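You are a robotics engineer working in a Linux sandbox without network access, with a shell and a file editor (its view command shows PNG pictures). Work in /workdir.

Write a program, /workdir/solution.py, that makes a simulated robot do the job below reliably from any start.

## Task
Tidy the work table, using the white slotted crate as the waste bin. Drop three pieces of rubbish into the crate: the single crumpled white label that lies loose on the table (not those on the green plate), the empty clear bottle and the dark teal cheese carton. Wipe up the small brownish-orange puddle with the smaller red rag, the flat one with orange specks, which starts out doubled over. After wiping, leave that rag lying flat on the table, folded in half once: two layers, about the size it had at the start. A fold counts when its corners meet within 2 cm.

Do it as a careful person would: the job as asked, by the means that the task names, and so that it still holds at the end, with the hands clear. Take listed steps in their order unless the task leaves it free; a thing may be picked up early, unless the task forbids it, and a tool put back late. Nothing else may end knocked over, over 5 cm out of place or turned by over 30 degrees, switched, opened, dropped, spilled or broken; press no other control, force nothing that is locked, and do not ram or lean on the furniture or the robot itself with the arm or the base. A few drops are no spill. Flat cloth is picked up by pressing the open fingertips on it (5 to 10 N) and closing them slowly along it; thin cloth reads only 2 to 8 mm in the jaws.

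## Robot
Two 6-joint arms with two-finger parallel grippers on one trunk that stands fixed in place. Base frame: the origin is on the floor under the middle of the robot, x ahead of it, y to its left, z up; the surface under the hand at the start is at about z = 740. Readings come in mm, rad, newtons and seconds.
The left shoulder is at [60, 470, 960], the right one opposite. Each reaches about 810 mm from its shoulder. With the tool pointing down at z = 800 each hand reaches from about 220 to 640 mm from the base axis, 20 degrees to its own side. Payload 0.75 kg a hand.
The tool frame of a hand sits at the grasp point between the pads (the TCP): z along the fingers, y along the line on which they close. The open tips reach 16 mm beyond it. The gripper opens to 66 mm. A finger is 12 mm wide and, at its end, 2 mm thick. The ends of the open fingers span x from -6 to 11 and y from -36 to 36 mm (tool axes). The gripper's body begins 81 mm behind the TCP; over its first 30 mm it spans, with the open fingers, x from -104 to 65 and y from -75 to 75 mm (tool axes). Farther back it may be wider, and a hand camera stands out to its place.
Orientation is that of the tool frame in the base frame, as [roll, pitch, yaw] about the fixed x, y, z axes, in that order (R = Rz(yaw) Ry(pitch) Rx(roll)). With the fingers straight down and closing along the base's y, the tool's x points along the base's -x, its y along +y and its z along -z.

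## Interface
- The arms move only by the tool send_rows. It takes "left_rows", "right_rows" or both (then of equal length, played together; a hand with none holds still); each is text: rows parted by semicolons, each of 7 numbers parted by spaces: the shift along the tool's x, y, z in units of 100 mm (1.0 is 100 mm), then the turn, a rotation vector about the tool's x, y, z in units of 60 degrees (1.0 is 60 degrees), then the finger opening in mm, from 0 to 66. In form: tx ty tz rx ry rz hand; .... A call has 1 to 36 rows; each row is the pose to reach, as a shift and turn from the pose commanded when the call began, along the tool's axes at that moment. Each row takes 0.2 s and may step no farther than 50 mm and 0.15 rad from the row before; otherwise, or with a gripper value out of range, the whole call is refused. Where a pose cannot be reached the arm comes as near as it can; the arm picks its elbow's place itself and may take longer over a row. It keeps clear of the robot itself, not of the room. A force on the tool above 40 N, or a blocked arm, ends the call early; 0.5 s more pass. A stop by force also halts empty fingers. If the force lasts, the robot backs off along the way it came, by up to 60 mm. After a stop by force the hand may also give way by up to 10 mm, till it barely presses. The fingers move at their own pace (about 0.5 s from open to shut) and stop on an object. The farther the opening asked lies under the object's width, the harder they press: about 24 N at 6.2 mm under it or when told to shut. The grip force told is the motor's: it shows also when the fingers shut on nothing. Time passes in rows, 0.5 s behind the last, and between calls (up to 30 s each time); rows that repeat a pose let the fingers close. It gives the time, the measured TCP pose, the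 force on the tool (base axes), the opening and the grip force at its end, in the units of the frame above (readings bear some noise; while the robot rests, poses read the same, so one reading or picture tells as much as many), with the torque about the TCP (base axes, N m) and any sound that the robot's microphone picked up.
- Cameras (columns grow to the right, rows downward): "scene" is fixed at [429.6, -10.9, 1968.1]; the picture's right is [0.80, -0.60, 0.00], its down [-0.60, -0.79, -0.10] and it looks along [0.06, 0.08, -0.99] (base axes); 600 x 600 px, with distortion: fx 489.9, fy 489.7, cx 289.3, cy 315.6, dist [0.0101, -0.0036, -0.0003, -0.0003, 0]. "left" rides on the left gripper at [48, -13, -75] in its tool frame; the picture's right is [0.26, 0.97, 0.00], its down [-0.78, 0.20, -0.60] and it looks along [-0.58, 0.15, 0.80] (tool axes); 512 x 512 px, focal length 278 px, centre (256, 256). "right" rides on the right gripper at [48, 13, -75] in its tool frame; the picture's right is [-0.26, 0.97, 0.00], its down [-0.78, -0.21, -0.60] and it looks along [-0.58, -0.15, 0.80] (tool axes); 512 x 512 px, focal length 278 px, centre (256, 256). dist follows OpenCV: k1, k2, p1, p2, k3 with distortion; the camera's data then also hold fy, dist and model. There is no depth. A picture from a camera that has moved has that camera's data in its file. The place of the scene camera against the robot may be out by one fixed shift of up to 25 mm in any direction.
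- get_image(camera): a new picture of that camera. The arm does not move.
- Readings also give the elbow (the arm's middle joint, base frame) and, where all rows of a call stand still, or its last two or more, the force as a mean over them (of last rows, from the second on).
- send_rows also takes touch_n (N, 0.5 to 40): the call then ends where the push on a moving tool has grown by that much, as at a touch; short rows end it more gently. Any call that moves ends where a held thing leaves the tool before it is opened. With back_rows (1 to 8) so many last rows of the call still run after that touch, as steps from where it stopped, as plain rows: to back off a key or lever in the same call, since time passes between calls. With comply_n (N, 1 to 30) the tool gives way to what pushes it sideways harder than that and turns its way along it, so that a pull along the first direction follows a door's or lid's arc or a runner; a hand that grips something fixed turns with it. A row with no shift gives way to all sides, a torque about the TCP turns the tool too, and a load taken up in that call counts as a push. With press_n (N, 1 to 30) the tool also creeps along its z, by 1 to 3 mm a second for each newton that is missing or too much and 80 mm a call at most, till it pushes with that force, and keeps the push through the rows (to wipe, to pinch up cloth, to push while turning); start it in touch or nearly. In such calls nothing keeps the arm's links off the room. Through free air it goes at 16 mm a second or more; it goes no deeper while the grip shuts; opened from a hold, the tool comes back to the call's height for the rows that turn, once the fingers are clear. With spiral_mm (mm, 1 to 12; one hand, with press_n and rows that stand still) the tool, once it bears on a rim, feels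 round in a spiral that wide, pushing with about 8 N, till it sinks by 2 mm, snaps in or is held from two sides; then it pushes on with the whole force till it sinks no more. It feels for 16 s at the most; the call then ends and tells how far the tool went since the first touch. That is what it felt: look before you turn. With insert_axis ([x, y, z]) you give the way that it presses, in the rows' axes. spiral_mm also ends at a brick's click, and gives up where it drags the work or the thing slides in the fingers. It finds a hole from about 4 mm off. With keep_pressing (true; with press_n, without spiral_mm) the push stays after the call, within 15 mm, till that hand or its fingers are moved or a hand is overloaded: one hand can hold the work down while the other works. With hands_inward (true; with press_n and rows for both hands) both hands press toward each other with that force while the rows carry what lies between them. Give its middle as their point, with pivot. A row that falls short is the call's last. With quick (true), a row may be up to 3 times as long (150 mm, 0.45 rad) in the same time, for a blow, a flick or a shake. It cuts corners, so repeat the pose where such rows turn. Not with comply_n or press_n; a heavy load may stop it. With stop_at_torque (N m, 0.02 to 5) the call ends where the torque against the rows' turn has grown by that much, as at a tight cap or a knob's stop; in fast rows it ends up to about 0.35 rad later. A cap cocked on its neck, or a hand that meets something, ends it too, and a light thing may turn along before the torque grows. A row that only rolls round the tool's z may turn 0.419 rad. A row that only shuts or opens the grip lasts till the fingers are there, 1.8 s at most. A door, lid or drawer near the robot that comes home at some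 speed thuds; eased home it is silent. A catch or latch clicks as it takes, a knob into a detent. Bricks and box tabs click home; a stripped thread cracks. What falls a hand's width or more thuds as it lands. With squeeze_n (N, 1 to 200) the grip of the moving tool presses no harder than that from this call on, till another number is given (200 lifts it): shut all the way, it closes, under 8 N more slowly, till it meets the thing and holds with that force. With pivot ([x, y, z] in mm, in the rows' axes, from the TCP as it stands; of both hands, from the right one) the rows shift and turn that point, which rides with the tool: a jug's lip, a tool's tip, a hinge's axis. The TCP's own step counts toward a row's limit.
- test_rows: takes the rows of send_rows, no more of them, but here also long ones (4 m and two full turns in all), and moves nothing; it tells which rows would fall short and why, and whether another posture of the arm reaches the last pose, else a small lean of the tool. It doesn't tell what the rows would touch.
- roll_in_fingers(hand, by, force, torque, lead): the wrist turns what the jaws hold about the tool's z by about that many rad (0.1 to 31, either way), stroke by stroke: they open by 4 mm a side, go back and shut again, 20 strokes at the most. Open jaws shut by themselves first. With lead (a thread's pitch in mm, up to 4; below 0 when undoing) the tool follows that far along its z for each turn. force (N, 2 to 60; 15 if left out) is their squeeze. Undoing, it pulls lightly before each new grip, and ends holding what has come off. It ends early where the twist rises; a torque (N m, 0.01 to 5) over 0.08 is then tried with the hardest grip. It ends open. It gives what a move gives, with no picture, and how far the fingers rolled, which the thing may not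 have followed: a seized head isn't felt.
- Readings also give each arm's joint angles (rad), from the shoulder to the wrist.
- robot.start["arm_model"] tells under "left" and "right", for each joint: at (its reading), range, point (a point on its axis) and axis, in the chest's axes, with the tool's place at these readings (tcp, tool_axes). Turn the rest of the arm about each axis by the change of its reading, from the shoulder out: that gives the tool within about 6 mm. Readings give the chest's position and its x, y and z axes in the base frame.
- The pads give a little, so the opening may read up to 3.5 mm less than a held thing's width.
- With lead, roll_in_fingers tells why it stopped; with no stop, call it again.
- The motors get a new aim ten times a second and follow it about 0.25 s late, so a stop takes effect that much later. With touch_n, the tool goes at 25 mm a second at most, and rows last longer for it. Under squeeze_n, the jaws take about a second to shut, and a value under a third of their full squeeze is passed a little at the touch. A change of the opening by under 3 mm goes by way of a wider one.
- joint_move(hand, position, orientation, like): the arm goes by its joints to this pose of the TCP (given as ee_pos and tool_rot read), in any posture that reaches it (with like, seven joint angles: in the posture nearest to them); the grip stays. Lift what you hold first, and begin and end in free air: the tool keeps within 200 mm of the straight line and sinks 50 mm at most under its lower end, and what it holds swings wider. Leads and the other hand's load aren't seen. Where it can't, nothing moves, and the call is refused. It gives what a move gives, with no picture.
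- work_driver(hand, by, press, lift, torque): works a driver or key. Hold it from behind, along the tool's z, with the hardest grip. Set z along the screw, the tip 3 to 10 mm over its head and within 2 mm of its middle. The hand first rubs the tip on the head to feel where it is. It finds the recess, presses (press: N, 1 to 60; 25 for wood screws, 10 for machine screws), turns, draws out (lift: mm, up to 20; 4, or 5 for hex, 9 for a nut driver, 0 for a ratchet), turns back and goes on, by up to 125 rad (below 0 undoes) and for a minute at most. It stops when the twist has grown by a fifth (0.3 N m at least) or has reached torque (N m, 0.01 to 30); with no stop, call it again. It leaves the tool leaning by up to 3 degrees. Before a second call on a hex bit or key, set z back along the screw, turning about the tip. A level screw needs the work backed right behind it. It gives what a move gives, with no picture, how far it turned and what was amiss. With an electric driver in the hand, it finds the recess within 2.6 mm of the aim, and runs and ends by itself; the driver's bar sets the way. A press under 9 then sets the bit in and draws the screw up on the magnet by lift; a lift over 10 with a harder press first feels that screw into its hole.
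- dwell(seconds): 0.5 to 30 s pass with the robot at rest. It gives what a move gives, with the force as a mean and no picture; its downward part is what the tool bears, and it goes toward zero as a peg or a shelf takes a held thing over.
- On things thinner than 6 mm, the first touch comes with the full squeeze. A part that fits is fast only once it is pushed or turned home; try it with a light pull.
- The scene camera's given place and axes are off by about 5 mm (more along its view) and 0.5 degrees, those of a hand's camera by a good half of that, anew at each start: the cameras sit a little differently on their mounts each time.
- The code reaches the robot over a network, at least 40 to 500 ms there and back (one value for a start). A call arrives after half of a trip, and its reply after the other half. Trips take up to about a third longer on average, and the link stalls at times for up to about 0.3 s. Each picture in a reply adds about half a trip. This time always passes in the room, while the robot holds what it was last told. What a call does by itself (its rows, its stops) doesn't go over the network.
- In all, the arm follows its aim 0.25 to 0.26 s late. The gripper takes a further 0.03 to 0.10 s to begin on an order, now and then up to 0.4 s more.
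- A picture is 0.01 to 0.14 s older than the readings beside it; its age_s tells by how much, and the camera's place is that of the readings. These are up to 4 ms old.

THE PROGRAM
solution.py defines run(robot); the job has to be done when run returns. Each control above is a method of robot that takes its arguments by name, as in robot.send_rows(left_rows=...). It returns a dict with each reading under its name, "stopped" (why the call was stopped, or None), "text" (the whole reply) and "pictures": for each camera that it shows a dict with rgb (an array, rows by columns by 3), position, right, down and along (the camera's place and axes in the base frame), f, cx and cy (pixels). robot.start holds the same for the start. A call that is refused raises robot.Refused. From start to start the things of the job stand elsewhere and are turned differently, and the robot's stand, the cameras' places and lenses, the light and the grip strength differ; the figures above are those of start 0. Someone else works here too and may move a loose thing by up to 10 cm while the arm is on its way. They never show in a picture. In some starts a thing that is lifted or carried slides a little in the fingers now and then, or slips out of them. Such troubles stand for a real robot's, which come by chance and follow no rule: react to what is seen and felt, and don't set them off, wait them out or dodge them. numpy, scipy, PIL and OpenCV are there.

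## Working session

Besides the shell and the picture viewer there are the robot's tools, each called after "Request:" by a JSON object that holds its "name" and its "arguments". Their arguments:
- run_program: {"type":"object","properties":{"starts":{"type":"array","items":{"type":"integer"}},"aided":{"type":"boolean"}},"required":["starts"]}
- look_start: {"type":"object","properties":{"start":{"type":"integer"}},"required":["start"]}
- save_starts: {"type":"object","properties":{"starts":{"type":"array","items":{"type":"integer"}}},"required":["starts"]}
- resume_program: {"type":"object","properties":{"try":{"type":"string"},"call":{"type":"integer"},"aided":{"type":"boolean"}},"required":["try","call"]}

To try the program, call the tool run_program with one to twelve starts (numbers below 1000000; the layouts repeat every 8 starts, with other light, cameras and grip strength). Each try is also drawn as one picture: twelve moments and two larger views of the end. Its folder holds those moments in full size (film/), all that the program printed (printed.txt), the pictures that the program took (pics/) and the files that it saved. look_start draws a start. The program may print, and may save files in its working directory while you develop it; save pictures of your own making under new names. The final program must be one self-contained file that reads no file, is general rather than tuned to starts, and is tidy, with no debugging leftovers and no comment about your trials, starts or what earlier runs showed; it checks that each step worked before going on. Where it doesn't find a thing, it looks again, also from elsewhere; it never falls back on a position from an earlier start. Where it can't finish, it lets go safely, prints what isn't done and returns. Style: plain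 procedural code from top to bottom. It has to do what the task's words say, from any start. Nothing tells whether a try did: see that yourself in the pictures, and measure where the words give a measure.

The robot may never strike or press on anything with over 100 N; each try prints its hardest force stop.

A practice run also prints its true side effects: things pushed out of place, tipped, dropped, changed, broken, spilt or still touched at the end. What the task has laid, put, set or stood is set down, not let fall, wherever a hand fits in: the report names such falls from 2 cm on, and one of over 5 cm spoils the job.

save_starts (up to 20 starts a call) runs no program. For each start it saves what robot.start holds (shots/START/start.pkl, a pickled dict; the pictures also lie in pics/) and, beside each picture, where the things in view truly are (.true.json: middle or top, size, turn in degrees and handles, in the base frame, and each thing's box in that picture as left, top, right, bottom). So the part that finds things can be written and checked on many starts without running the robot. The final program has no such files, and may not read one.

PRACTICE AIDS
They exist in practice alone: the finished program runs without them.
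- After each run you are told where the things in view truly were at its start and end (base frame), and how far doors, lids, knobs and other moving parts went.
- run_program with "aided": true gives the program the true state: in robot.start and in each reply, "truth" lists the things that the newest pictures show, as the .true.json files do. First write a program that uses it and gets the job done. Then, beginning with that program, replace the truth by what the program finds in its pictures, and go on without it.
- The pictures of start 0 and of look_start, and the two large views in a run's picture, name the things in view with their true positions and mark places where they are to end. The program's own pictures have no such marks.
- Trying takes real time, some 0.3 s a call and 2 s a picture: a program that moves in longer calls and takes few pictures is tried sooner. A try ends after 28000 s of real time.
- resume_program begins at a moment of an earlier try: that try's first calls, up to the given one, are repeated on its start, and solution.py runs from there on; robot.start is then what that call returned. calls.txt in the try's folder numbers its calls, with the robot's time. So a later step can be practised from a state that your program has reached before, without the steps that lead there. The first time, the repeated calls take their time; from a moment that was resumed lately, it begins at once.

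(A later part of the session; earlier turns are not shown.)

Request:
{"name": "run_program", "arguments": {"starts": [0,8,3,11,4,12,5,13], "aided": true}}

```text
start 0: the program ran to its end; ended at 43 s after 24 calls; force stops 0; side effects: none; picture: runs/011_start0/film.png
truly, at the start (base frame, mm): crumpled label middle [360.0, 200.0, 742.0], its own corners [[342.0, 220.0, 740.0], [338.0, 184.0, 742.0], [378.0, 180.0, 742.0], [382.0, 216.0, 740.0]], 100% lying open; slotted crate middle [785.0, 331.0, 812.0], turned -6.0 degrees; empty bottle middle [432.0, 248.0, 817.0], turned -44.0 degrees; cheese carton middle [320.0, 100.0, 757.0], turned -90.0 degrees; small rag middle [380.0, -20.0, 742.0], its own corners [[278.0, -24.0, 740.0], [300.0, -20.0, 743.0], [465.0, -64.0, 744.0], [446.0, -92.0, 740.0]], 69% lying open; white work table top [588.0, -83.0, 740.0], turned -90.0 degrees; bottle cap middle [432.0, 248.0, 888.0], turned -44.0 degrees; paper label middle [542.0, -141.0, 751.0], its own corners [[557.0, -165.0, 745.0], [565.0, -126.0, 748.0], [528.0, -119.0, 762.0], [518.0, -157.0, 753.0]], 100% lying open; paper label middle [526.0, -175.0, 750.0], its own corners [[505.0, -192.0, 756.0], [510.0, -152.0, 756.0], [548.0, -157.0, 746.0], [543.0, -197.0, 745.0]], 100% lying open; paper label middle [540.0, -151.0, 751.0], its own corners [[516.0, -141.0, 761.0], [552.0, -126.0, 752.0], [566.0, -162.0, 746.0], [528.0, -177.0, 749.0]], 100% lying open; glue cap middle [461.0, -271.0, 753.0], turned -56.0 degrees; paper label middle [537.0, -206.0, 748.0], its own corners [[516.0, -188.0, 753.0], [520.0, -228.0, 753.0], [559.0, -223.0, 746.0], [554.0, -184.0, 743.0]], 100% lying open; paper label middle [581.0, -115.0, 750.0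], its own corners [[608.0, -107.0, 750.0], [573.0, -89.0, 759.0], [554.0, -123.0, 751.0], [589.0, -141.0, 743.0]], 100% lying open; bottle cap middle [690.0, -64.0, 888.0], turned -94.0 degrees; paper label middle [585.0, -125.0, 749.0], its own corners [[605.0, -106.0, 751.0], [604.0, -145.0, 744.0], [564.0, -144.0, 746.0], [566.0, -105.0, 754.0]], 100% lying open; paper label middle [554.0, -193.0, 745.0], its own corners [[566.0, -219.0, 744.0], [529.0, -205.0, 750.0], [543.0, -167.0, 746.0], [580.0, -182.0, 743.0]], 100% lying open
truly, at the end (base frame, mm): slotted crate middle [785.0, 331.0, 812.0], turned -6.0 degrees; empty bottle middle [432.0, 248.0, 817.0], turned -44.0 degrees; cheese carton middle [320.0, 98.0, 757.0], turned -90.0 degrees; small rag middle [380.0, -20.0, 742.0], its own corners [[278.0, -24.0, 740.0], [300.0, -20.0, 743.0], [465.0, -64.0, 744.0], [446.0, -92.0, 740.0]], 69% lying open; white work table top [588.0, -83.0, 740.0], turned -90.0 degrees; bottle cap middle [432.0, 248.0, 888.0], turned -44.0 degrees; glue cap middle [461.0, -271.0, 753.0], turned -56.0 degrees; large rag middle [320.0, -520.0, 751.0], its own corners [[279.0, -423.0, 740.0], [336.0, -616.0, 740.0], [389.0, -595.0, 740.0], [337.0, -420.0, 740.0]], 43% lying open; paper label middle [537.0, -206.0, 748.0], its own corners [[516.0, -188.0, 753.0], [520.0, -228.0, 753.0], [559.0, -223.0, 746.0], [554.0, -184.0, 743.0]], 100% lying open; paper label middle [526.0, -175.0, 750.0], its own corners [[505.0, -192.0, 756.0], [510.0, -152.0, 756.0], [548.0, -157.0, 746.0], [543.0, -197.0, 745.0]], 100% lying open; paper label middle [545.0, -218.0, 748.0], its own corners [[521.0, -204.0, 751.0], [531.0, -242.0, 753.0], [569.0, -233.0, 746.0], [559.0, -194.0, 745.0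]], 100% lying open; paper label middle [553.0, -232.0, 749.0], its own corners [[565.0, -207.0, 746.0], [528.0, -219.0, 752.0], [542.0, -256.0, 757.0], [578.0, -244.0, 746.0]], 100% lying open; paper label middle [556.0, -237.0, 748.0], its own corners [[583.0, -243.0, 744.0], [562.0, -210.0, 743.0], [529.0, -231.0, 751.0], [551.0, -265.0, 753.0]], 100% lying open; paper label middle [554.0, -193.0, 745.0], its own corners [[566.0, -219.0, 744.0], [529.0, -205.0, 750.0], [543.0, -167.0, 746.0], [580.0, -182.0, 743.0]], 100% lying open; paper label middle [540.0, -151.0, 751.0], its own corners [[516.0, -141.0, 761.0], [552.0, -126.0, 752.0], [566.0, -162.0, 746.0], [528.0, -177.0, 749.0]], 100% lying open; paper label middle [542.0, -141.0, 751.0], its own corners [[557.0, -165.0, 745.0], [565.0, -126.0, 748.0], [528.0, -119.0, 762.0], [518.0, -157.0, 753.0]], 100% lying open
0 {'name': 'crumpled label', 'centre': [360.0, 200.0, 742.0], 'corners': [[382.0, 216.0, 740.0], [342.0, 220.0, 740.0], [338.0, 184.0, 742.0], [378.0, 180.0, 742.0]], 'top_z': 744.0, 'own_corners': [[342.0, 220.0, 740.0], [338.0, 184.0, 742.0], [378.0, 180.0, 742.0], [382.0, 216.0, 740.0]], 'lies_open': 1.0}
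  left 22.1 [355.5 192.5 756. ] F [-10.0, 5.0, 16.6] g 14.4 []
held LABEL ([338.0, 206.0, 822.0], 0.57, 832.0)
over LABEL ([733.0, 340.0, 1000.0], 0.31, 1022.0)
  left 35.9 [751.9 333.7 854.5] F [-28.8, 5.3, 1.7] g 11.7 []
drop LABEL ([8.0, 1354.0, 383.0], 0.65, 399.0)

start 8: the program ran to its end; ended at 47 s after 25 calls; force stops 0; side effects: none; picture: runs/011_start8/film.png
truly, at the start (base frame, mm): crumpled label middle [360.0, 200.0, 742.0], its own corners [[342.0, 220.0, 740.0], [338.0, 183.0, 742.0], [378.0, 180.0, 742.0], [382.0, 216.0, 740.0]], 100% lying open; slotted crate middle [785.0, 331.0, 812.0], turned -6.0 degrees; empty bottle middle [432.0, 248.0, 817.0], turned -44.0 degrees; cheese carton middle [320.0, 100.0, 757.0], turned -90.0 degrees; small rag middle [380.0, -20.0, 742.0], its own corners [[278.0, -24.0, 740.0], [300.0, -20.0, 743.0], [465.0, -64.0, 744.0], [446.0, -92.0, 740.0]], 69% lying open; white work table top [587.0, -84.0, 740.0], turned -90.0 degrees; bottle cap middle [432.0, 248.0, 888.0], turned -44.0 degrees; paper label middle [542.0, -142.0, 751.0], its own corners [[557.0, -165.0, 745.0], [565.0, -126.0, 748.0], [528.0, -120.0, 762.0], [518.0, -157.0, 753.0]], 100% lying open; paper label middle [526.0, -175.0, 750.0], its own corners [[505.0, -192.0, 756.0], [510.0, -153.0, 756.0], [548.0, -157.0, 746.0], [543.0, -197.0, 745.0]], 100% lying open; paper label middle [540.0, -152.0, 751.0], its own corners [[516.0, -141.0, 761.0], [552.0, -126.0, 752.0], [566.0, -163.0, 746.0], [528.0, -177.0, 749.0]], 100% lying open; glue cap middle [461.0, -271.0, 753.0], turned -57.0 degrees; paper label middle [537.0, -206.0, 748.0], its own corners [[516.0, -188.0, 753.0], [520.0, -228.0, 753.0], [559.0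, -224.0, 746.0], [554.0, -184.0, 743.0]], 100% lying open; paper label middle [581.0, -115.0, 750.0], its own corners [[608.0, -107.0, 750.0], [573.0, -89.0, 759.0], [554.0, -123.0, 751.0], [589.0, -141.0, 743.0]], 100% lying open; bottle cap middle [690.0, -64.0, 888.0], turned -94.0 degrees; paper label middle [565.0, -163.0, 745.0], its own corners [[575.0, -189.0, 744.0], [591.0, -152.0, 744.0], [554.0, -137.0, 749.0], [539.0, -174.0, 748.0]], 100% lying open; paper label middle [585.0, -125.0, 749.0], its own corners [[605.0, -106.0, 751.0], [604.0, -145.0, 744.0], [564.0, -144.0, 746.0], [566.0, -105.0, 754.0]], 100% lying open
truly, at the end (base frame, mm): slotted crate middle [785.0, 331.0, 812.0], turned -6.0 degrees; empty bottle middle [432.0, 248.0, 817.0], turned -44.0 degrees; cheese carton middle [320.0, 97.0, 757.0], turned -90.0 degrees; small rag middle [380.0, -20.0, 742.0], its own corners [[278.0, -24.0, 740.0], [300.0, -20.0, 743.0], [465.0, -64.0, 744.0], [446.0, -92.0, 740.0]], 69% lying open; white work table top [587.0, -84.0, 740.0], turned -90.0 degrees; bottle cap middle [432.0, 248.0, 888.0], turned -44.0 degrees; glue cap middle [461.0, -271.0, 753.0], turned -57.0 degrees; large rag middle [320.0, -520.0, 751.0], its own corners [[279.0, -423.0, 740.0], [336.0, -616.0, 740.0], [389.0, -596.0, 740.0], [337.0, -421.0, 740.0]], 43% lying open; paper label middle [537.0, -206.0, 748.0], its own corners [[516.0, -188.0, 753.0], [520.0, -228.0, 753.0], [559.0, -224.0, 746.0], [554.0, -184.0, 743.0]], 100% lying open; paper label middle [526.0, -175.0, 750.0], its own corners [[505.0, -192.0, 756.0], [510.0, -153.0, 756.0], [548.0, -157.0, 746.0], [543.0, -197.0, 745.0]], 100% lying open; paper label middle [545.0, -219.0, 748.0], its own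 corners [[521.0, -204.0, 751.0], [531.0, -243.0, 753.0], [569.0, -233.0, 746.0], [559.0, -194.0, 745.0]], 100% lying open; paper label middle [553.0, -232.0, 749.0], its own corners [[565.0, -207.0, 746.0], [528.0, -219.0, 752.0], [542.0, -256.0, 757.0], [578.0, -245.0, 746.0]], 100% lying open; paper label middle [556.0, -237.0, 748.0], its own corners [[583.0, -244.0, 744.0], [562.0, -210.0, 743.0], [529.0, -231.0, 751.0], [551.0, -265.0, 753.0]], 100% lying open; paper label middle [554.0, -193.0, 745.0], its own corners [[566.0, -219.0, 744.0], [529.0, -205.0, 750.0], [543.0, -168.0, 746.0], [580.0, -182.0, 743.0]], 100% lying open; paper label middle [540.0, -152.0, 751.0], its own corners [[516.0, -141.0, 761.0], [552.0, -126.0, 752.0], [566.0, -163.0, 746.0], [528.0, -177.0, 749.0]], 100% lying open; paper label middle [570.0, -221.0, 745.0], its own corners [[575.0, -249.0, 747.0], [598.0, -216.0, 743.0], [565.0, -193.0, 744.0], [543.0, -226.0, 749.0]], 100% lying open
8 {'name': 'crumpled label', 'centre': [360.0, 200.0, 742.0], 'corners': [[382.0, 216.0, 740.0], [342.0, 220.0, 740.0], [338.0, 183.0, 742.0], [378.0, 180.0, 742.0]], 'top_z': 744.0, 'own_corners': [[342.0, 220.0, 740.0], [338.0, 183.0, 742.0], [378.0, 180.0, 742.0], [382.0, 216.0, 740.0]], 'lies_open': 1.0}
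  left 24.7 [352.3 191.8 756.1] F [0.7, 1.6, 1.4] g 6.8 ['stopped in row 13 (left hand)']
held LABEL ([337.0, 197.0, 833.0], 0.27, 845.0)
over LABEL ([727.0, 340.0, 991.0], 0.22, 1014.0)
  left 38.5 [751.1 336.  846.6] F [-27.9, 5.4, 2.5] g 5.2 []
drop LABEL ([834.0, -2406.0, 2398.0], 0.67, 2416.0)

start 3: the program ran to its end; ended at 49 s after 25 calls; force stops 0; side effects: none; picture: runs/011_start3/film.png
truly, at the start (base frame, mm): crumpled label middle [360.0, 200.0, 742.0], its own corners [[342.0, 220.0, 740.0], [338.0, 184.0, 742.0], [378.0, 180.0, 742.0], [382.0, 216.0, 740.0]], 100% lying open; slotted crate middle [751.0, 328.0, 812.0], turned -99.0 degrees; empty bottle middle [443.0, 228.0, 817.0], turned -32.0 degrees; cheese carton middle [320.0, 100.0, 757.0], turned -90.0 degrees; small rag middle [380.0, -20.0, 742.0], its own corners [[278.0, -24.0, 740.0], [300.0, -20.0, 743.0], [465.0, -64.0, 744.0], [446.0, -92.0, 740.0]], 69% lying open; white work table top [588.0, -83.0, 740.0], turned -90.0 degrees; bottle cap middle [443.0, 228.0, 888.0], turned -32.0 degrees; paper label middle [526.0, -175.0, 750.0], its own corners [[505.0, -192.0, 756.0], [510.0, -152.0, 756.0], [548.0, -157.0, 746.0], [543.0, -197.0, 745.0]], 100% lying open; paper label middle [542.0, -141.0, 751.0], its own corners [[557.0, -165.0, 745.0], [565.0, -126.0, 748.0], [528.0, -119.0, 762.0], [518.0, -157.0, 753.0]], 100% lying open; paper label middle [540.0, -151.0, 751.0], its own corners [[516.0, -141.0, 761.0], [552.0, -126.0, 752.0], [566.0, -162.0, 746.0], [528.0, -177.0, 749.0]], 100% lying open; glue cap middle [461.0, -271.0, 753.0], turned -56.0 degrees; paper label middle [537.0, -206.0, 748.0], its own corners [[516.0, -188.0, 753.0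], [520.0, -228.0, 753.0], [559.0, -223.0, 746.0], [554.0, -184.0, 743.0]], 100% lying open; paper label middle [581.0, -115.0, 750.0], its own corners [[608.0, -107.0, 750.0], [573.0, -89.0, 759.0], [554.0, -123.0, 751.0], [589.0, -141.0, 743.0]], 100% lying open; paper label middle [565.0, -163.0, 745.0], its own corners [[575.0, -189.0, 744.0], [591.0, -152.0, 744.0], [554.0, -137.0, 749.0], [539.0, -174.0, 748.0]], 100% lying open; paper label middle [554.0, -193.0, 745.0], its own corners [[566.0, -219.0, 744.0], [529.0, -205.0, 750.0], [543.0, -167.0, 746.0], [580.0, -182.0, 743.0]], 100% lying open; paper label middle [545.0, -218.0, 748.0], its own corners [[521.0, -204.0, 751.0], [531.0, -242.0, 753.0], [569.0, -233.0, 746.0], [559.0, -194.0, 745.0]], 100% lying open
truly, at the end (base frame, mm): slotted crate middle [751.0, 328.0, 812.0], turned -99.0 degrees; empty bottle middle [443.0, 228.0, 817.0], turned -32.0 degrees; cheese carton middle [320.0, 97.0, 757.0], turned -90.0 degrees; small rag middle [380.0, -20.0, 742.0], its own corners [[278.0, -24.0, 740.0], [300.0, -20.0, 743.0], [465.0, -64.0, 744.0], [446.0, -92.0, 740.0]], 69% lying open; white work table top [588.0, -83.0, 740.0], turned -90.0 degrees; bottle cap middle [443.0, 228.0, 888.0], turned -32.0 degrees; glue cap middle [461.0, -271.0, 753.0], turned -56.0 degrees; large rag middle [320.0, -520.0, 751.0], its own corners [[279.0, -423.0, 740.0], [336.0, -616.0, 740.0], [389.0, -595.0, 740.0], [337.0, -420.0, 740.0]], 43% lying open; paper label middle [537.0, -206.0, 748.0], its own corners [[516.0, -188.0, 753.0], [520.0, -228.0, 753.0], [559.0, -223.0, 746.0], [554.0, -184.0, 743.0]], 100% lying open; paper label middle [526.0, -175.0, 750.0], its own corners [[505.0, -192.0, 756.0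], [510.0, -152.0, 756.0], [548.0, -157.0, 746.0], [543.0, -197.0, 745.0]], 100% lying open; paper label middle [545.0, -218.0, 748.0], its own corners [[521.0, -204.0, 751.0], [531.0, -242.0, 753.0], [569.0, -233.0, 746.0], [559.0, -194.0, 745.0]], 100% lying open; paper label middle [553.0, -232.0, 749.0], its own corners [[565.0, -207.0, 746.0], [528.0, -219.0, 752.0], [542.0, -256.0, 757.0], [578.0, -244.0, 746.0]], 100% lying open; paper label middle [556.0, -237.0, 748.0], its own corners [[583.0, -243.0, 744.0], [562.0, -210.0, 743.0], [529.0, -231.0, 751.0], [551.0, -265.0, 753.0]], 100% lying open; paper label middle [554.0, -193.0, 745.0], its own corners [[566.0, -219.0, 744.0], [529.0, -205.0, 750.0], [543.0, -167.0, 746.0], [580.0, -182.0, 743.0]], 100% lying open; paper label middle [540.0, -151.0, 751.0], its own corners [[516.0, -141.0, 761.0], [552.0, -126.0, 752.0], [566.0, -162.0, 746.0], [528.0, -177.0, 749.0]], 100% lying open; paper strip middle [551.0, -431.0, 740.0], its own corners [[562.0, -424.0, 741.0], [522.0, -434.0, 740.0], [524.0, -440.0, 740.0], [578.0, -431.0, 741.0]], 100% lying open
3 {'name': 'crumpled label', 'centre': [360.0, 200.0, 742.0], 'corners': [[382.0, 216.0, 740.0], [342.0, 220.0, 740.0], [338.0, 184.0, 742.0], [378.0, 180.0, 742.0]], 'top_z': 744.0, 'own_corners': [[342.0, 220.0, 740.0], [338.0, 184.0, 742.0], [378.0, 180.0, 742.0], [382.0, 216.0, 740.0]], 'lies_open': 1.0}
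  left 27.1 [350.5 190.2 754.8] F [-7.1, -1.5, 16.2] g 1.4 []
held LABEL ([335.0, 207.0, 822.0], 0.21, 834.0)
 at [421.  399.8 860.3] 1.4
drop860 LABEL ([-499.0, -2174.0, 1847.0], 0.69, 1865.0)

start 11: the program ran to its end; ended at 160 s after 83 calls; force stops 0; side effects: none; picture: runs/011_start11/film.png
truly, at the start (base frame, mm): crumpled label middle [360.0, 200.0, 742.0], its own corners [[342.0, 220.0, 740.0], [338.0, 183.0, 742.0], [378.0, 180.0, 742.0], [382.0, 216.0, 740.0]], 100% lying open; slotted crate middle [751.0, 328.0, 812.0], turned -99.0 degrees; empty bottle middle [443.0, 228.0, 817.0], turned -32.0 degrees; cheese carton middle [320.0, 100.0, 757.0], turned -90.0 degrees; small rag middle [380.0, -20.0, 742.0], its own corners [[278.0, -24.0, 740.0], [300.0, -20.0, 743.0], [465.0, -64.0, 744.0], [446.0, -92.0, 740.0]], 69% lying open; white work table top [587.0, -84.0, 740.0], turned -90.0 degrees; bottle cap middle [443.0, 228.0, 888.0], turned -32.0 degrees; glue cap middle [461.0, -271.0, 753.0], turned -57.0 degrees; paper label middle [526.0, -175.0, 750.0], its own corners [[505.0, -192.0, 756.0], [510.0, -153.0, 756.0], [548.0, -157.0, 746.0], [543.0, -197.0, 745.0]], 100% lying open; paper label middle [542.0, -142.0, 751.0], its own corners [[557.0, -165.0, 745.0], [565.0, -126.0, 748.0], [528.0, -120.0, 762.0], [518.0, -157.0, 753.0]], 100% lying open; paper label middle [540.0, -152.0, 751.0], its own corners [[516.0, -141.0, 761.0], [552.0, -126.0, 752.0], [566.0, -163.0, 746.0], [528.0, -177.0, 749.0]], 100% lying open; paper label middle [537.0, -206.0, 748.0], its own corners [[516.0, -188.0, 753.0], [520.0, -228.0, 753.0], [559.0, -224.0, 746.0], [554.0, -184.0, 743.0]], 100% lying open; paper label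 middle [565.0, -163.0, 745.0], its own corners [[575.0, -189.0, 744.0], [591.0, -152.0, 744.0], [554.0, -137.0, 749.0], [539.0, -174.0, 748.0]], 100% lying open; paper label middle [545.0, -219.0, 748.0], its own corners [[521.0, -204.0, 751.0], [531.0, -243.0, 753.0], [569.0, -233.0, 746.0], [559.0, -194.0, 745.0]], 100% lying open; paper label middle [581.0, -115.0, 750.0], its own corners [[608.0, -107.0, 750.0], [573.0, -89.0, 759.0], [554.0, -123.0, 751.0], [589.0, -141.0, 743.0]], 100% lying open; paper label middle [554.0, -193.0, 745.0], its own corners [[566.0, -219.0, 744.0], [529.0, -205.0, 750.0], [543.0, -168.0, 746.0], [580.0, -182.0, 743.0]], 100% lying open
truly, at the end (base frame, mm): crumpled label middle [673.0, 360.0, 754.0], its own corners [[669.0, 349.0, 746.0], [663.0, 363.0, 767.0], [686.0, 348.0, 752.0], [686.0, 354.0, 763.0]], 35% lying open; slotted crate middle [751.0, 329.0, 812.0], turned -99.0 degrees; empty bottle middle [443.0, 228.0, 817.0], turned -32.0 degrees; cheese carton middle [320.0, 98.0, 757.0], turned -90.0 degrees; small rag middle [380.0, -20.0, 742.0], its own corners [[278.0, -24.0, 740.0], [300.0, -20.0, 743.0], [465.0, -64.0, 744.0], [446.0, -92.0, 740.0]], 69% lying open; white work table top [587.0, -84.0, 740.0], turned -90.0 degrees; bottle cap middle [443.0, 228.0, 888.0], turned -32.0 degrees; glue cap middle [461.0, -271.0, 753.0], turned -57.0 degrees; large rag middle [320.0, -520.0, 751.0], its own corners [[279.0, -423.0, 740.0], [336.0, -616.0, 740.0], [389.0, -596.0, 740.0], [337.0, -421.0, 740.0]], 43% lying open; paper label middle [537.0, -206.0, 748.0], its own corners [[516.0, -188.0, 753.0], [520.0, -228.0, 753.0], [559.0, -224.0, 746.0], [554.0, -184.0, 743.0]], 100% lying open; paper label middle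 [526.0, -175.0, 750.0], its own corners [[505.0, -192.0, 756.0], [510.0, -153.0, 756.0], [548.0, -157.0, 746.0], [543.0, -197.0, 745.0]], 100% lying open; paper label middle [545.0, -219.0, 748.0], its own corners [[521.0, -204.0, 751.0], [531.0, -243.0, 753.0], [569.0, -233.0, 746.0], [559.0, -194.0, 745.0]], 100% lying open; paper label middle [553.0, -232.0, 749.0], its own corners [[565.0, -207.0, 746.0], [528.0, -219.0, 752.0], [542.0, -256.0, 757.0], [578.0, -245.0, 746.0]], 100% lying open; paper label middle [556.0, -237.0, 748.0], its own corners [[583.0, -244.0, 744.0], [562.0, -210.0, 743.0], [529.0, -231.0, 751.0], [551.0, -265.0, 753.0]], 100% lying open; paper label middle [554.0, -193.0, 745.0], its own corners [[566.0, -219.0, 744.0], [529.0, -205.0, 750.0], [543.0, -168.0, 746.0], [580.0, -182.0, 743.0]], 100% lying open; paper label middle [540.0, -152.0, 751.0], its own corners [[516.0, -141.0, 761.0], [552.0, -126.0, 752.0], [566.0, -163.0, 746.0], [528.0, -177.0, 749.0]], 100% lying open
11 {'name': 'crumpled label', 'centre': [360.0, 200.0, 742.0], 'corners': [[382.0, 216.0, 740.0], [342.0, 220.0, 740.0], [338.0, 183.0, 742.0], [378.0, 180.0, 742.0]], 'top_z': 744.0, 'own_corners': [[342.0, 220.0, 740.0], [338.0, 183.0, 742.0], [378.0, 180.0, 742.0], [382.0, 216.0, 740.0]], 'lies_open': 1.0}
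  left 26.3 [353.  197.2 754.9] F [-6.0, 0.3, 14.3] g 1.6 []
held LABEL ([336.0, 211.0, 822.0], 0.28, 836.0)
 at [651.6 376.4 775.6] 1.6
drop775 LABEL ([659.0, 370.0, 754.0], 0.53, 766.0)
  left 71.6 [661.3 367.6 761.8] F [24.6, -4.4, 10.9] g 1.6 []
 at [652.8 375.  796.3] 1.6
drop795 LABEL ([657.0, 373.0, 752.0], 0.54, 763.0)
  left 109.7 [658.9 372.9 761.9] F [-3.5, 1.3, 9.6] g 1.6 []
 at [653.7 375.9 815.2] 1.6
drop815 LABEL ([671.0, 352.0, 753.0], 0.37, 766.0)
  left 143.8 [672.1 349.8 763. ] F [-6.6, -0.4, 9.3] g 1.3 []
 at [652.5 375.4 851.4] 1.3
drop850 LABEL ([673.0, 360.0, 754.0], 0.35, 767.0)

start 4: the program ran to its end; ended at 38 s after 22 calls; force stops 1, the hardest at 40 N; side effects: none; picture: runs/011_start4/film.png
truly, at the start (base frame, mm): crumpled label middle [360.0, 350.0, 742.0], its own corners [[342.0, 370.0, 740.0], [338.0, 334.0, 742.0], [378.0, 330.0, 742.0], [382.0, 366.0, 740.0]], 100% lying open; slotted crate middle [716.0, 372.0, 812.0], turned -90.0 degrees; empty bottle middle [411.0, 251.0, 817.0], turned 167.0 degrees; cheese carton middle [320.0, 250.0, 757.0], turned -90.0 degrees; small rag middle [380.0, 130.0, 742.0], its own corners [[278.0, 126.0, 740.0], [300.0, 130.0, 743.0], [465.0, 86.0, 744.0], [446.0, 58.0, 740.0]], 69% lying open; white work table top [588.0, 67.0, 740.0], turned -90.0 degrees; bottle cap middle [411.0, 251.0, 888.0], turned 167.0 degrees; large rag middle [320.0, -370.0, 751.0], its own corners [[279.0, -273.0, 740.0], [336.0, -466.0, 740.0], [389.0, -445.0, 740.0], [337.0, -270.0, 740.0]], 43% lying open; paper strip middle [551.0, -281.0, 740.0], its own corners [[562.0, -274.0, 741.0], [522.0, -284.0, 740.0], [524.0, -290.0, 740.0], [578.0, -281.0, 741.0]], 100% lying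 open; label sheet middle [701.0, -394.0, 741.0], its own corners [[560.0, -267.0, 740.0], [530.0, -475.0, 740.0], [840.0, -520.0, 746.0], [870.0, -313.0, 751.0]], 100% lying open; paper strip middle [706.0, -343.0, 741.0], its own corners [[593.0, -338.0, 741.0], [593.0, -341.0, 741.0], [815.0, -360.0, 744.0], [767.0, -340.0, 741.0]], 100% lying open
truly, at the end (base frame, mm): crumpled label middle [-1684.0, 728.0, 1905.0], its own corners [[-1672.0, 743.0, 1887.0], [-1684.0, 714.0, 1898.0], [-1687.0, 711.0, 1916.0], [-1694.0, 744.0, 1906.0]], 47% lying open; slotted crate middle [715.0, 371.0, 812.0], turned -90.0 degrees; empty bottle middle [411.0, 251.0, 817.0], turned 167.0 degrees; cheese carton middle [320.0, 250.0, 757.0], turned -90.0 degrees; small rag middle [380.0, 130.0, 742.0], its own corners [[278.0, 126.0, 740.0], [300.0, 130.0, 743.0], [465.0, 86.0, 744.0], [446.0, 58.0, 740.0]], 69% lying open; white work table top [588.0, 67.0, 740.0], turned -90.0 degrees; large rag middle [320.0, -370.0, 751.0], its own corners [[279.0, -273.0, 740.0], [336.0, -466.0, 740.0], [389.0, -445.0, 740.0], [337.0, -270.0, 740.0]], 43% lying open; bottle cap middle [411.0, 251.0, 888.0], turned 167.0 degrees; bottle cap middle [769.0, 150.0, 888.0], turned 25.0 degrees; bottle cap middle [822.0, 165.0, 888.0], turned -102.0 degrees; bottle cap middle [690.0, 86.0, 888.0], turned -94.0 degrees; drink bottle middle [769.0, 150.0, 817.0], turned 25.0 degrees; glue cap middle [461.0, -121.0, 753.0], turned -56.0 degrees; paper strip middle [551.0, -281.0, 740.0], its own corners [[562.0, -274.0, 741.0], [522.0, -284.0, 740.0], [524.0, -290.0, 740.0], [578.0, -281.0, 741.0]], 100% lying open; drink bottle middle [822.0, 165.0, 817.0], turned -102.0 degrees; bottle cap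 middle [779.0, 95.0, 888.0], turned 80.0 degrees
4 {'name': 'crumpled label', 'centre': [360.0, 350.0, 742.0], 'corners': [[382.0, 366.0, 740.0], [342.0, 370.0, 740.0], [338.0, 334.0, 742.0], [378.0, 330.0, 742.0]], 'top_z': 744.0, 'own_corners': [[342.0, 370.0, 740.0], [338.0, 334.0, 742.0], [378.0, 330.0, 742.0], [382.0, 366.0, 740.0]], 'lies_open': 1.0}
  left 17.6 [352.9 357.1 758.7] F [-0.5, 1.1, 5.8] g 19.6 ['stopped in row 6 (left hand)']
held LABEL ([348.0, 366.0, 823.0], 0.34, 838.0)
 at [611.8 413.2 795.6] 1.9
drop795 LABEL ([584.0, 370.0, 811.0], 0.65, 824.0)

start 12: the program ran to its end; ended at 41 s after 22 calls; force stops 0; side effects: none; picture: runs/011_start12/film.png
truly, at the start (base frame, mm): crumpled label middle [360.0, 350.0, 742.0], its own corners [[342.0, 370.0, 740.0], [338.0, 334.0, 742.0], [378.0, 330.0, 742.0], [382.0, 366.0, 740.0]], 100% lying open; slotted crate middle [716.0, 372.0, 812.0], turned -90.0 degrees; empty bottle middle [411.0, 251.0, 817.0], turned 167.0 degrees; cheese carton middle [320.0, 250.0, 757.0], turned -90.0 degrees; small rag middle [380.0, 130.0, 742.0], its own corners [[278.0, 126.0, 740.0], [300.0, 130.0, 743.0], [465.0, 86.0, 744.0], [446.0, 58.0, 740.0]], 69% lying open; white work table top [588.0, 67.0, 740.0], turned -90.0 degrees; bottle cap middle [411.0, 251.0, 888.0], turned 167.0 degrees; glue cap middle [461.0, -121.0, 753.0], turned -56.0 degrees; paper label middle [526.0, -25.0, 750.0], its own corners [[505.0, -42.0, 756.0], [510.0, -2.0, 756.0], [548.0, -7.0, 746.0], [543.0, -47.0, 745.0]], 100% lying open; paper label middle [540.0, -1.0, 751.0], its own corners [[516.0, 9.0, 761.0], [552.0, 24.0, 752.0], [566.0, -12.0, 746.0], [528.0, -27.0, 749.0]], 100% lying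 open; paper label middle [542.0, 9.0, 751.0], its own corners [[557.0, -15.0, 745.0], [565.0, 24.0, 748.0], [528.0, 31.0, 762.0], [518.0, -7.0, 753.0]], 100% lying open; paper label middle [537.0, -56.0, 748.0], its own corners [[516.0, -38.0, 753.0], [520.0, -78.0, 753.0], [559.0, -73.0, 746.0], [554.0, -34.0, 743.0]], 100% lying open; paper label middle [545.0, -68.0, 748.0], its own corners [[521.0, -54.0, 751.0], [531.0, -92.0, 753.0], [569.0, -83.0, 746.0], [559.0, -44.0, 745.0]], 100% lying open; paper label middle [554.0, -43.0, 745.0], its own corners [[566.0, -69.0, 744.0], [529.0, -55.0, 750.0], [543.0, -17.0, 746.0], [580.0, -32.0, 743.0]], 100% lying open; paper label middle [553.0, -82.0, 749.0], its own corners [[565.0, -57.0, 746.0], [528.0, -69.0, 752.0], [542.0, -106.0, 757.0], [578.0, -94.0, 746.0]], 100% lying open; paper label middle [556.0, -87.0, 748.0], its own corners [[583.0, -93.0, 744.0], [562.0, -60.0, 743.0], [529.0, -81.0, 751.0], [551.0, -115.0, 753.0]], 100% lying open
truly, at the end (base frame, mm): crumpled label middle [365.0, 352.0, 742.0], its own corners [[347.0, 372.0, 741.0], [343.0, 336.0, 745.0], [383.0, 331.0, 744.0], [386.0, 368.0, 741.0]], 100% lying open; slotted crate middle [716.0, 372.0, 812.0], turned -90.0 degrees; empty bottle middle [411.0, 251.0, 817.0], turned 167.0 degrees; cheese carton middle [320.0, 250.0, 757.0], turned -90.0 degrees; small rag middle [380.0, 130.0, 742.0], its own corners [[278.0, 126.0, 740.0], [300.0, 130.0, 743.0], [465.0, 86.0, 744.0], [446.0, 58.0, 740.0]], 69% lying open; white work table top [588.0, 67.0, 740.0], turned -90.0 degrees; large rag middle [320.0, -370.0, 751.0], its own corners [[279.0, -273.0, 740.0], [336.0, -466.0, 740.0], [389.0, -445.0, 740.0], [337.0, -270.0, 740.0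]], 43% lying open; bottle cap middle [411.0, 251.0, 888.0], turned 167.0 degrees; bottle cap middle [769.0, 150.0, 888.0], turned 25.0 degrees; bottle cap middle [822.0, 165.0, 888.0], turned -102.0 degrees; glue cap middle [461.0, -121.0, 753.0], turned -56.0 degrees; bottle cap middle [690.0, 86.0, 888.0], turned -94.0 degrees; drink bottle middle [769.0, 150.0, 817.0], turned 25.0 degrees; paper strip middle [551.0, -281.0, 740.0], its own corners [[562.0, -274.0, 741.0], [522.0, -284.0, 740.0], [524.0, -290.0, 740.0], [578.0, -281.0, 741.0]], 100% lying open; bottle cap middle [779.0, 95.0, 888.0], turned 80.0 degrees; drink bottle middle [822.0, 165.0, 817.0], turned -102.0 degrees
12 {'name': 'crumpled label', 'centre': [360.0, 350.0, 742.0], 'corners': [[382.0, 366.0, 740.0], [342.0, 370.0, 740.0], [338.0, 334.0, 742.0], [378.0, 330.0, 742.0]], 'top_z': 744.0, 'own_corners': [[342.0, 370.0, 740.0], [338.0, 334.0, 742.0], [378.0, 330.0, 742.0], [382.0, 366.0, 740.0]], 'lies_open': 1.0}
  left 23.5 [360.7 355.3 758.9] F [-2.9, 0.9, 12.9] g 0.5 []
held LABEL ([365.0, 352.0, 742.0], 1.0, 745.0)
 at [611.3 412.1 850.5] 0.0
drop850 LABEL ([365.0, 352.0, 742.0], 1.0, 745.0)

start 5: the program ran to its end; ended at 88 s after 24 calls; force stops 0; side effects: none; picture: runs/011_start5/film.png
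truly, at the start (base frame, mm): crumpled label middle [360.0, 200.0, 742.0], its own corners [[342.0, 220.0, 740.0], [338.0, 183.0, 742.0], [378.0, 180.0, 742.0], [382.0, 216.0, 740.0]], 100% lying open; slotted crate middle [708.0, 359.0, 812.0], turned -61.0 degrees; empty bottle middle [521.0, 8.0, 817.0], turned 78.0 degrees; cheese carton middle [320.0, 100.0, 757.0], turned -90.0 degrees; small rag middle [380.0, -20.0, 742.0], its own corners [[278.0, -24.0, 740.0], [300.0, -20.0, 743.0], [465.0, -64.0, 744.0], [446.0, -92.0, 740.0]], 69% lying open; white work table top [587.0, -84.0, 740.0], turned -90.0 degrees; bottle cap middle [521.0, 8.0, 888.0], turned 78.0 degrees; paper label middle [526.0, -175.0, 750.0], its own corners [[505.0, -192.0, 756.0], [510.0, -153.0, 756.0], [548.0, -157.0, 746.0], [543.0, -197.0, 745.0]], 100% lying open; paper label middle [542.0, -142.0, 751.0], its own corners [[557.0, -165.0, 745.0], [565.0, -126.0, 748.0], [528.0, -120.0, 762.0], [518.0, -157.0, 753.0]], 100% lying open; paper label middle [540.0, -152.0, 751.0], its own corners [[516.0, -141.0, 761.0], [552.0, -126.0, 752.0], [566.0, -163.0, 746.0], [528.0, -177.0, 749.0]], 100% lying open; glue cap middle [461.0, -271.0, 753.0], turned -57.0 degrees; paper label middle [537.0, -206.0, 748.0], its own corners [[516.0, -188.0, 753.0], [520.0, -228.0, 753.0], [559.0, -224.0, 746.0], [554.0, -184.0, 743.0]], 100% lying open; paper label middle [581.0, -115.0, 750.0], its own corners [[608.0, -107.0, 750.0], [573.0, -89.0, 759.0], [554.0, -123.0, 751.0], [589.0, -141.0, 743.0]], 100% lying open; paper label middle [565.0, -163.0, 745.0], its own corners [[575.0, -189.0, 744.0], [591.0, -152.0, 744.0], [554.0, -137.0, 749.0], [539.0, -174.0, 748.0]], 100% lying open;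 bottle cap middle [690.0, -64.0, 888.0], turned -94.0 degrees; paper label middle [554.0, -193.0, 745.0], its own corners [[566.0, -219.0, 744.0], [529.0, -205.0, 750.0], [543.0, -168.0, 746.0], [580.0, -182.0, 743.0]], 100% lying open
truly, at the end (base frame, mm): crumpled label middle [358.0, 203.0, 742.0], its own corners [[337.0, 221.0, 740.0], [338.0, 185.0, 742.0], [378.0, 186.0, 742.0], [377.0, 222.0, 740.0]], 98% lying open; slotted crate middle [708.0, 359.0, 812.0], turned -61.0 degrees; empty bottle middle [521.0, 8.0, 817.0], turned 78.0 degrees; cheese carton middle [320.0, 100.0, 757.0], turned -90.0 degrees; small rag middle [380.0, -20.0, 742.0], its own corners [[278.0, -24.0, 740.0], [300.0, -20.0, 743.0], [465.0, -64.0, 744.0], [446.0, -92.0, 740.0]], 69% lying open; white work table top [587.0, -84.0, 740.0], turned -90.0 degrees; glue cap middle [461.0, -271.0, 753.0], turned -57.0 degrees; large rag middle [320.0, -520.0, 751.0], its own corners [[279.0, -423.0, 740.0], [336.0, -616.0, 740.0], [389.0, -596.0, 740.0], [337.0, -421.0, 740.0]], 43% lying open; paper label middle [537.0, -206.0, 748.0], its own corners [[516.0, -188.0, 753.0], [520.0, -228.0, 753.0], [559.0, -224.0, 746.0], [554.0, -184.0, 743.0]], 100% lying open; paper label middle [526.0, -175.0, 750.0], its own corners [[505.0, -192.0, 756.0], [510.0, -153.0, 756.0], [548.0, -157.0, 746.0], [543.0, -197.0, 745.0]], 100% lying open; bottle cap middle [521.0, 8.0, 888.0], turned 78.0 degrees; paper label middle [545.0, -219.0, 748.0], its own corners [[521.0, -204.0, 751.0], [531.0, -243.0, 753.0], [569.0, -233.0, 746.0], [559.0, -194.0, 745.0]], 100% lying open; paper label middle [553.0, -232.0, 749.0], its own corners [[565.0, -207.0, 746.0], [528.0, -219.0, 752.0], [542.0,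 -256.0, 757.0], [578.0, -245.0, 746.0]], 100% lying open; paper label middle [556.0, -237.0, 748.0], its own corners [[583.0, -244.0, 744.0], [562.0, -210.0, 743.0], [529.0, -231.0, 751.0], [551.0, -265.0, 753.0]], 100% lying open; paper label middle [554.0, -193.0, 745.0], its own corners [[566.0, -219.0, 744.0], [529.0, -205.0, 750.0], [543.0, -168.0, 746.0], [580.0, -182.0, 743.0]], 100% lying open; paper label middle [540.0, -152.0, 751.0], its own corners [[516.0, -141.0, 761.0], [552.0, -126.0, 752.0], [566.0, -163.0, 746.0], [528.0, -177.0, 749.0]], 100% lying open
5 {'name': 'crumpled label', 'centre': [360.0, 200.0, 742.0], 'corners': [[382.0, 216.0, 740.0], [342.0, 220.0, 740.0], [338.0, 183.0, 742.0], [378.0, 180.0, 742.0]], 'top_z': 744.0, 'own_corners': [[342.0, 220.0, 740.0], [338.0, 183.0, 742.0], [378.0, 180.0, 742.0], [382.0, 216.0, 740.0]], 'lies_open': 1.0}
  left 68.5 [353.9 201.2 757.9] F [-6.8, 5.1, 12.4] g 50.4 []
held LABEL ([358.0, 203.0, 742.0], 0.98, 744.0)
 at [595.8 342.4 849.8] 0.0
drop850 LABEL ([358.0, 203.0, 742.0], 0.98, 744.0)

start 13: the program ran to its end; ended at 46 s after 24 calls; force stops 0; side effects: none; picture: runs/011_start13/film.png
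truly, at the start (base frame, mm): crumpled label middle [360.0, 200.0, 742.0], its own corners [[342.0, 220.0, 740.0], [338.0, 183.0, 742.0], [378.0, 180.0, 742.0], [382.0, 216.0, 740.0]], 100% lying open; slotted crate middle [708.0, 359.0, 812.0], turned -61.0 degrees; empty bottle middle [521.0, 8.0, 817.0], turned 78.0 degrees; cheese carton middle [320.0, 100.0, 757.0], turned -90.0 degrees; small rag middle [380.0, -20.0, 742.0], its own corners [[278.0, -24.0, 740.0], [300.0, -20.0, 743.0], [465.0, -64.0, 744.0], [446.0, -92.0, 740.0]], 69% lying open; white work table top [587.0, -84.0, 740.0], turned -90.0 degrees; bottle cap middle [521.0, 8.0, 888.0], turned 78.0 degrees; glue cap middle [461.0, -271.0, 753.0], turned -57.0 degrees; paper label middle [526.0, -175.0, 750.0], its own corners [[505.0, -192.0, 756.0], [510.0, -153.0, 756.0], [548.0, -157.0, 746.0], [543.0, -197.0, 745.0]], 100% lying open; paper label middle [542.0, -142.0, 751.0], its own corners [[557.0, -165.0, 745.0], [565.0, -126.0, 748.0], [528.0, -120.0, 762.0], [518.0, -157.0, 753.0]], 100% lying open; paper label middle [540.0, -152.0, 751.0], its own corners [[516.0, -141.0, 761.0], [552.0, -126.0, 752.0], [566.0, -163.0, 746.0], [528.0, -177.0, 749.0]], 100% lying open
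truly, at the end (base frame, mm): crumpled label middle [358.0, 215.0, 743.0], its own corners [[341.0, 231.0, 741.0], [334.0, 203.0, 742.0], [373.0, 194.0, 741.0], [380.0, 226.0, 741.0]], 89% lying open; slotted crate middle [708.0, 359.0, 812.0], turned -61.0 degrees; empty bottle middle [521.0, 8.0, 817.0], turned 78.0 degrees; cheese carton middle [320.0, 100.0, 757.0], turned -90.0 degrees; small rag middle [380.0, -20.0, 742.0], its own corners [[278.0, -24.0, 740.0], [300.0, -20.0, 743.0], [465.0, -64.0, 744.0], [446.0, -92.0, 740.0]], 69% lying open; white work table top [587.0, -84.0, 740.0], turned -90.0 degrees; glue cap middle [461.0, -271.0, 753.0], turned -57.0 degrees; large rag middle [320.0, -520.0, 751.0], its own corners [[279.0, -423.0, 740.0], [336.0, -616.0, 740.0], [389.0, -596.0, 740.0], [337.0, -421.0, 740.0]], 43% lying open; paper label middle [537.0, -206.0, 748.0], its own corners [[516.0, -188.0, 753.0], [520.0, -228.0, 753.0], [559.0, -224.0, 746.0], [554.0, -184.0, 743.0]], 100% lying open; paper label middle [526.0, -175.0, 750.0], its own corners [[505.0, -192.0, 756.0], [510.0, -153.0, 756.0], [548.0, -157.0, 746.0], [543.0, -197.0, 745.0]], 100% lying open; paper label middle [545.0, -219.0, 748.0], its own corners [[521.0, -204.0, 751.0], [531.0, -243.0, 753.0], [569.0, -233.0, 746.0], [559.0, -194.0, 745.0]], 100% lying open; bottle cap middle [521.0, 8.0, 888.0], turned 78.0 degrees; paper label middle [553.0, -232.0, 749.0], its own corners [[565.0, -207.0, 746.0], [528.0, -219.0, 752.0], [542.0, -256.0, 757.0], [578.0, -245.0, 746.0]], 100% lying open; paper label middle [556.0, -237.0, 748.0], its own corners [[583.0, -244.0, 744.0], [562.0, -210.0, 743.0], [529.0, -231.0, 751.0], [551.0, -265.0, 753.0]], 100% lying open; paper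 label middle [554.0, -193.0, 745.0], its own corners [[566.0, -219.0, 744.0], [529.0, -205.0, 750.0], [543.0, -168.0, 746.0], [580.0, -182.0, 743.0]], 100% lying open; paper label middle [540.0, -152.0, 751.0], its own corners [[516.0, -141.0, 761.0], [552.0, -126.0, 752.0], [566.0, -163.0, 746.0], [528.0, -177.0, 749.0]], 100% lying open
13 {'name': 'crumpled label', 'centre': [360.0, 200.0, 742.0], 'corners': [[382.0, 216.0, 740.0], [342.0, 220.0, 740.0], [338.0, 183.0, 742.0], [378.0, 180.0, 742.0]], 'top_z': 744.0, 'own_corners': [[342.0, 220.0, 740.0], [338.0, 183.0, 742.0], [378.0, 180.0, 742.0], [382.0, 216.0, 740.0]], 'lies_open': 1.0}
  left 23.0 [357.  198.9 757.7] F [-8.6, 8.2, 19.3] g 17.8 []
held LABEL ([358.0, 215.0, 743.0], 0.89, 749.0)
 at [596.2 342.3 849.6] 17.6
drop850 LABEL ([358.0, 215.0, 743.0], 0.89, 749.0)
```

```bash
cd /workdir
cat runs/009_start0/printed.txt | cut -c1-200 | head -60; tail -20 runs/009_start0/solution.py
```

```text
held 1.5 ([702.0, 320.0, 897.0], [[686.0, 326.0, 889.0], [684.0, 324.0, 898.0], [700.0, 309.0, 891.0], [719.0, 312.0, 887.0]])
4 3.6 ([705.0, 321.0, 888.0], [[687.0, 324.0, 880.0], [686.0, 322.0, 889.0], [706.0, 306.0, 882.0], [725.0, 318.0, 877.0]])
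8 8.4 ([701.0, 320.0, 786.0], [[690.0, 316.0, 804.0], [699.0, 304.0, 797.0], [696.0, 311.0, 774.0], [695.0, 333.0, 769.0]])
14 13.5 ([314.0, 316.0, 1262.0], [[299.0, 298.0, 1258.0], [324.0, 296.0, 1269.0], [333.0, 333.0, 1261.0], [298.0, 331.0, 1253.0]])
30 29.7 ([-227.0, -1110.0, 1718.0], [[-215.0, -1099.0, 1701.0], [-219.0, -1128.0, 1703.0], [-232.0, -1124.0, 1740.0], [-232.0, -1090.0, 1728.0]])
66 65.7 ([-723.0, -2402.0, 1162.0], [[-742.0, -2389.0, 1159.0], [-743.0, -2413.0, 1168.0], [-708.0, -2421.0, 1157.0], [-708.0, -2387.0, 1154.0]])
wait 65.7 ([-1877.0, -178.0, 1448.0], [[-1896.0, -193.0, 1445.0], [-1859.0, -191.0, 1448.0], [-1875.0, -159.0, 1433.0], [-1880.0, -169.0, 1469.0]])
U=np.array([0.982,-0.191,0]); N=np.array([-0.191,-0.982,0])
def at(a,n): return (np.array([279,32,0])+a*U+n*N)[:2]
def which(robot):
    k={}
    k.update(KEYS)
    p=robot.start['pictures']['scene']['position']
    return min(k,key=lambda i:np.linalg.norm(p-k[i]))
def touch(h,xy,R,g=30,n=6):
    p=np.r_[xy,741]-16*R[:,2]
    move(h,p+[0,0,50],R,g); goto(h,p+[0,0,14]); press(h,n)
def unload(h):
    p=pose(h)[0]; move(h,np.r_[p[:2],S['cmd'][h][0][2]])
KEYS= {0: [429.6, -10.9, 1968.1], 1: [706.4, -199.6, 1883.9], 2: [788.0, 40.8, 1895.3], 3: [678.6, -132.3, 1934.5], 4: [872.2, -74.8, 1847.6], 5: [740.2, 478.4, 1941.4], 6: [759.2, 31.4, 1984.7], 7: [779.5, 361.3, 1975.8], 8: [733.1, 329.8, 1955.0], 9: [677.0, -138.9, 1908.4], 10: [757.8, -147.8, 1867.1], 11: [878.8, 174.1, 1924.8], 12: [612.5, 366.6, 1905.9], 13: [897.9, 390.3, 1915.5], 14: [923.6, 164.0, 1953.9], 15: [512.0, -174.4, 2315.3]}
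def run(robot):
    init(robot); h='left'
    def lab(tag):
        pic(h); t=S['truth'].get('crumpled label'); print(tag,S['r']['left_grip_width'],t and (t['centre'],t['own_corners']))
    lab('held')
    for g in (4,8,14,30,66): move(h,g=g,n=2); lab(g)
    robot.dwell(seconds=2); lab('wait')
```

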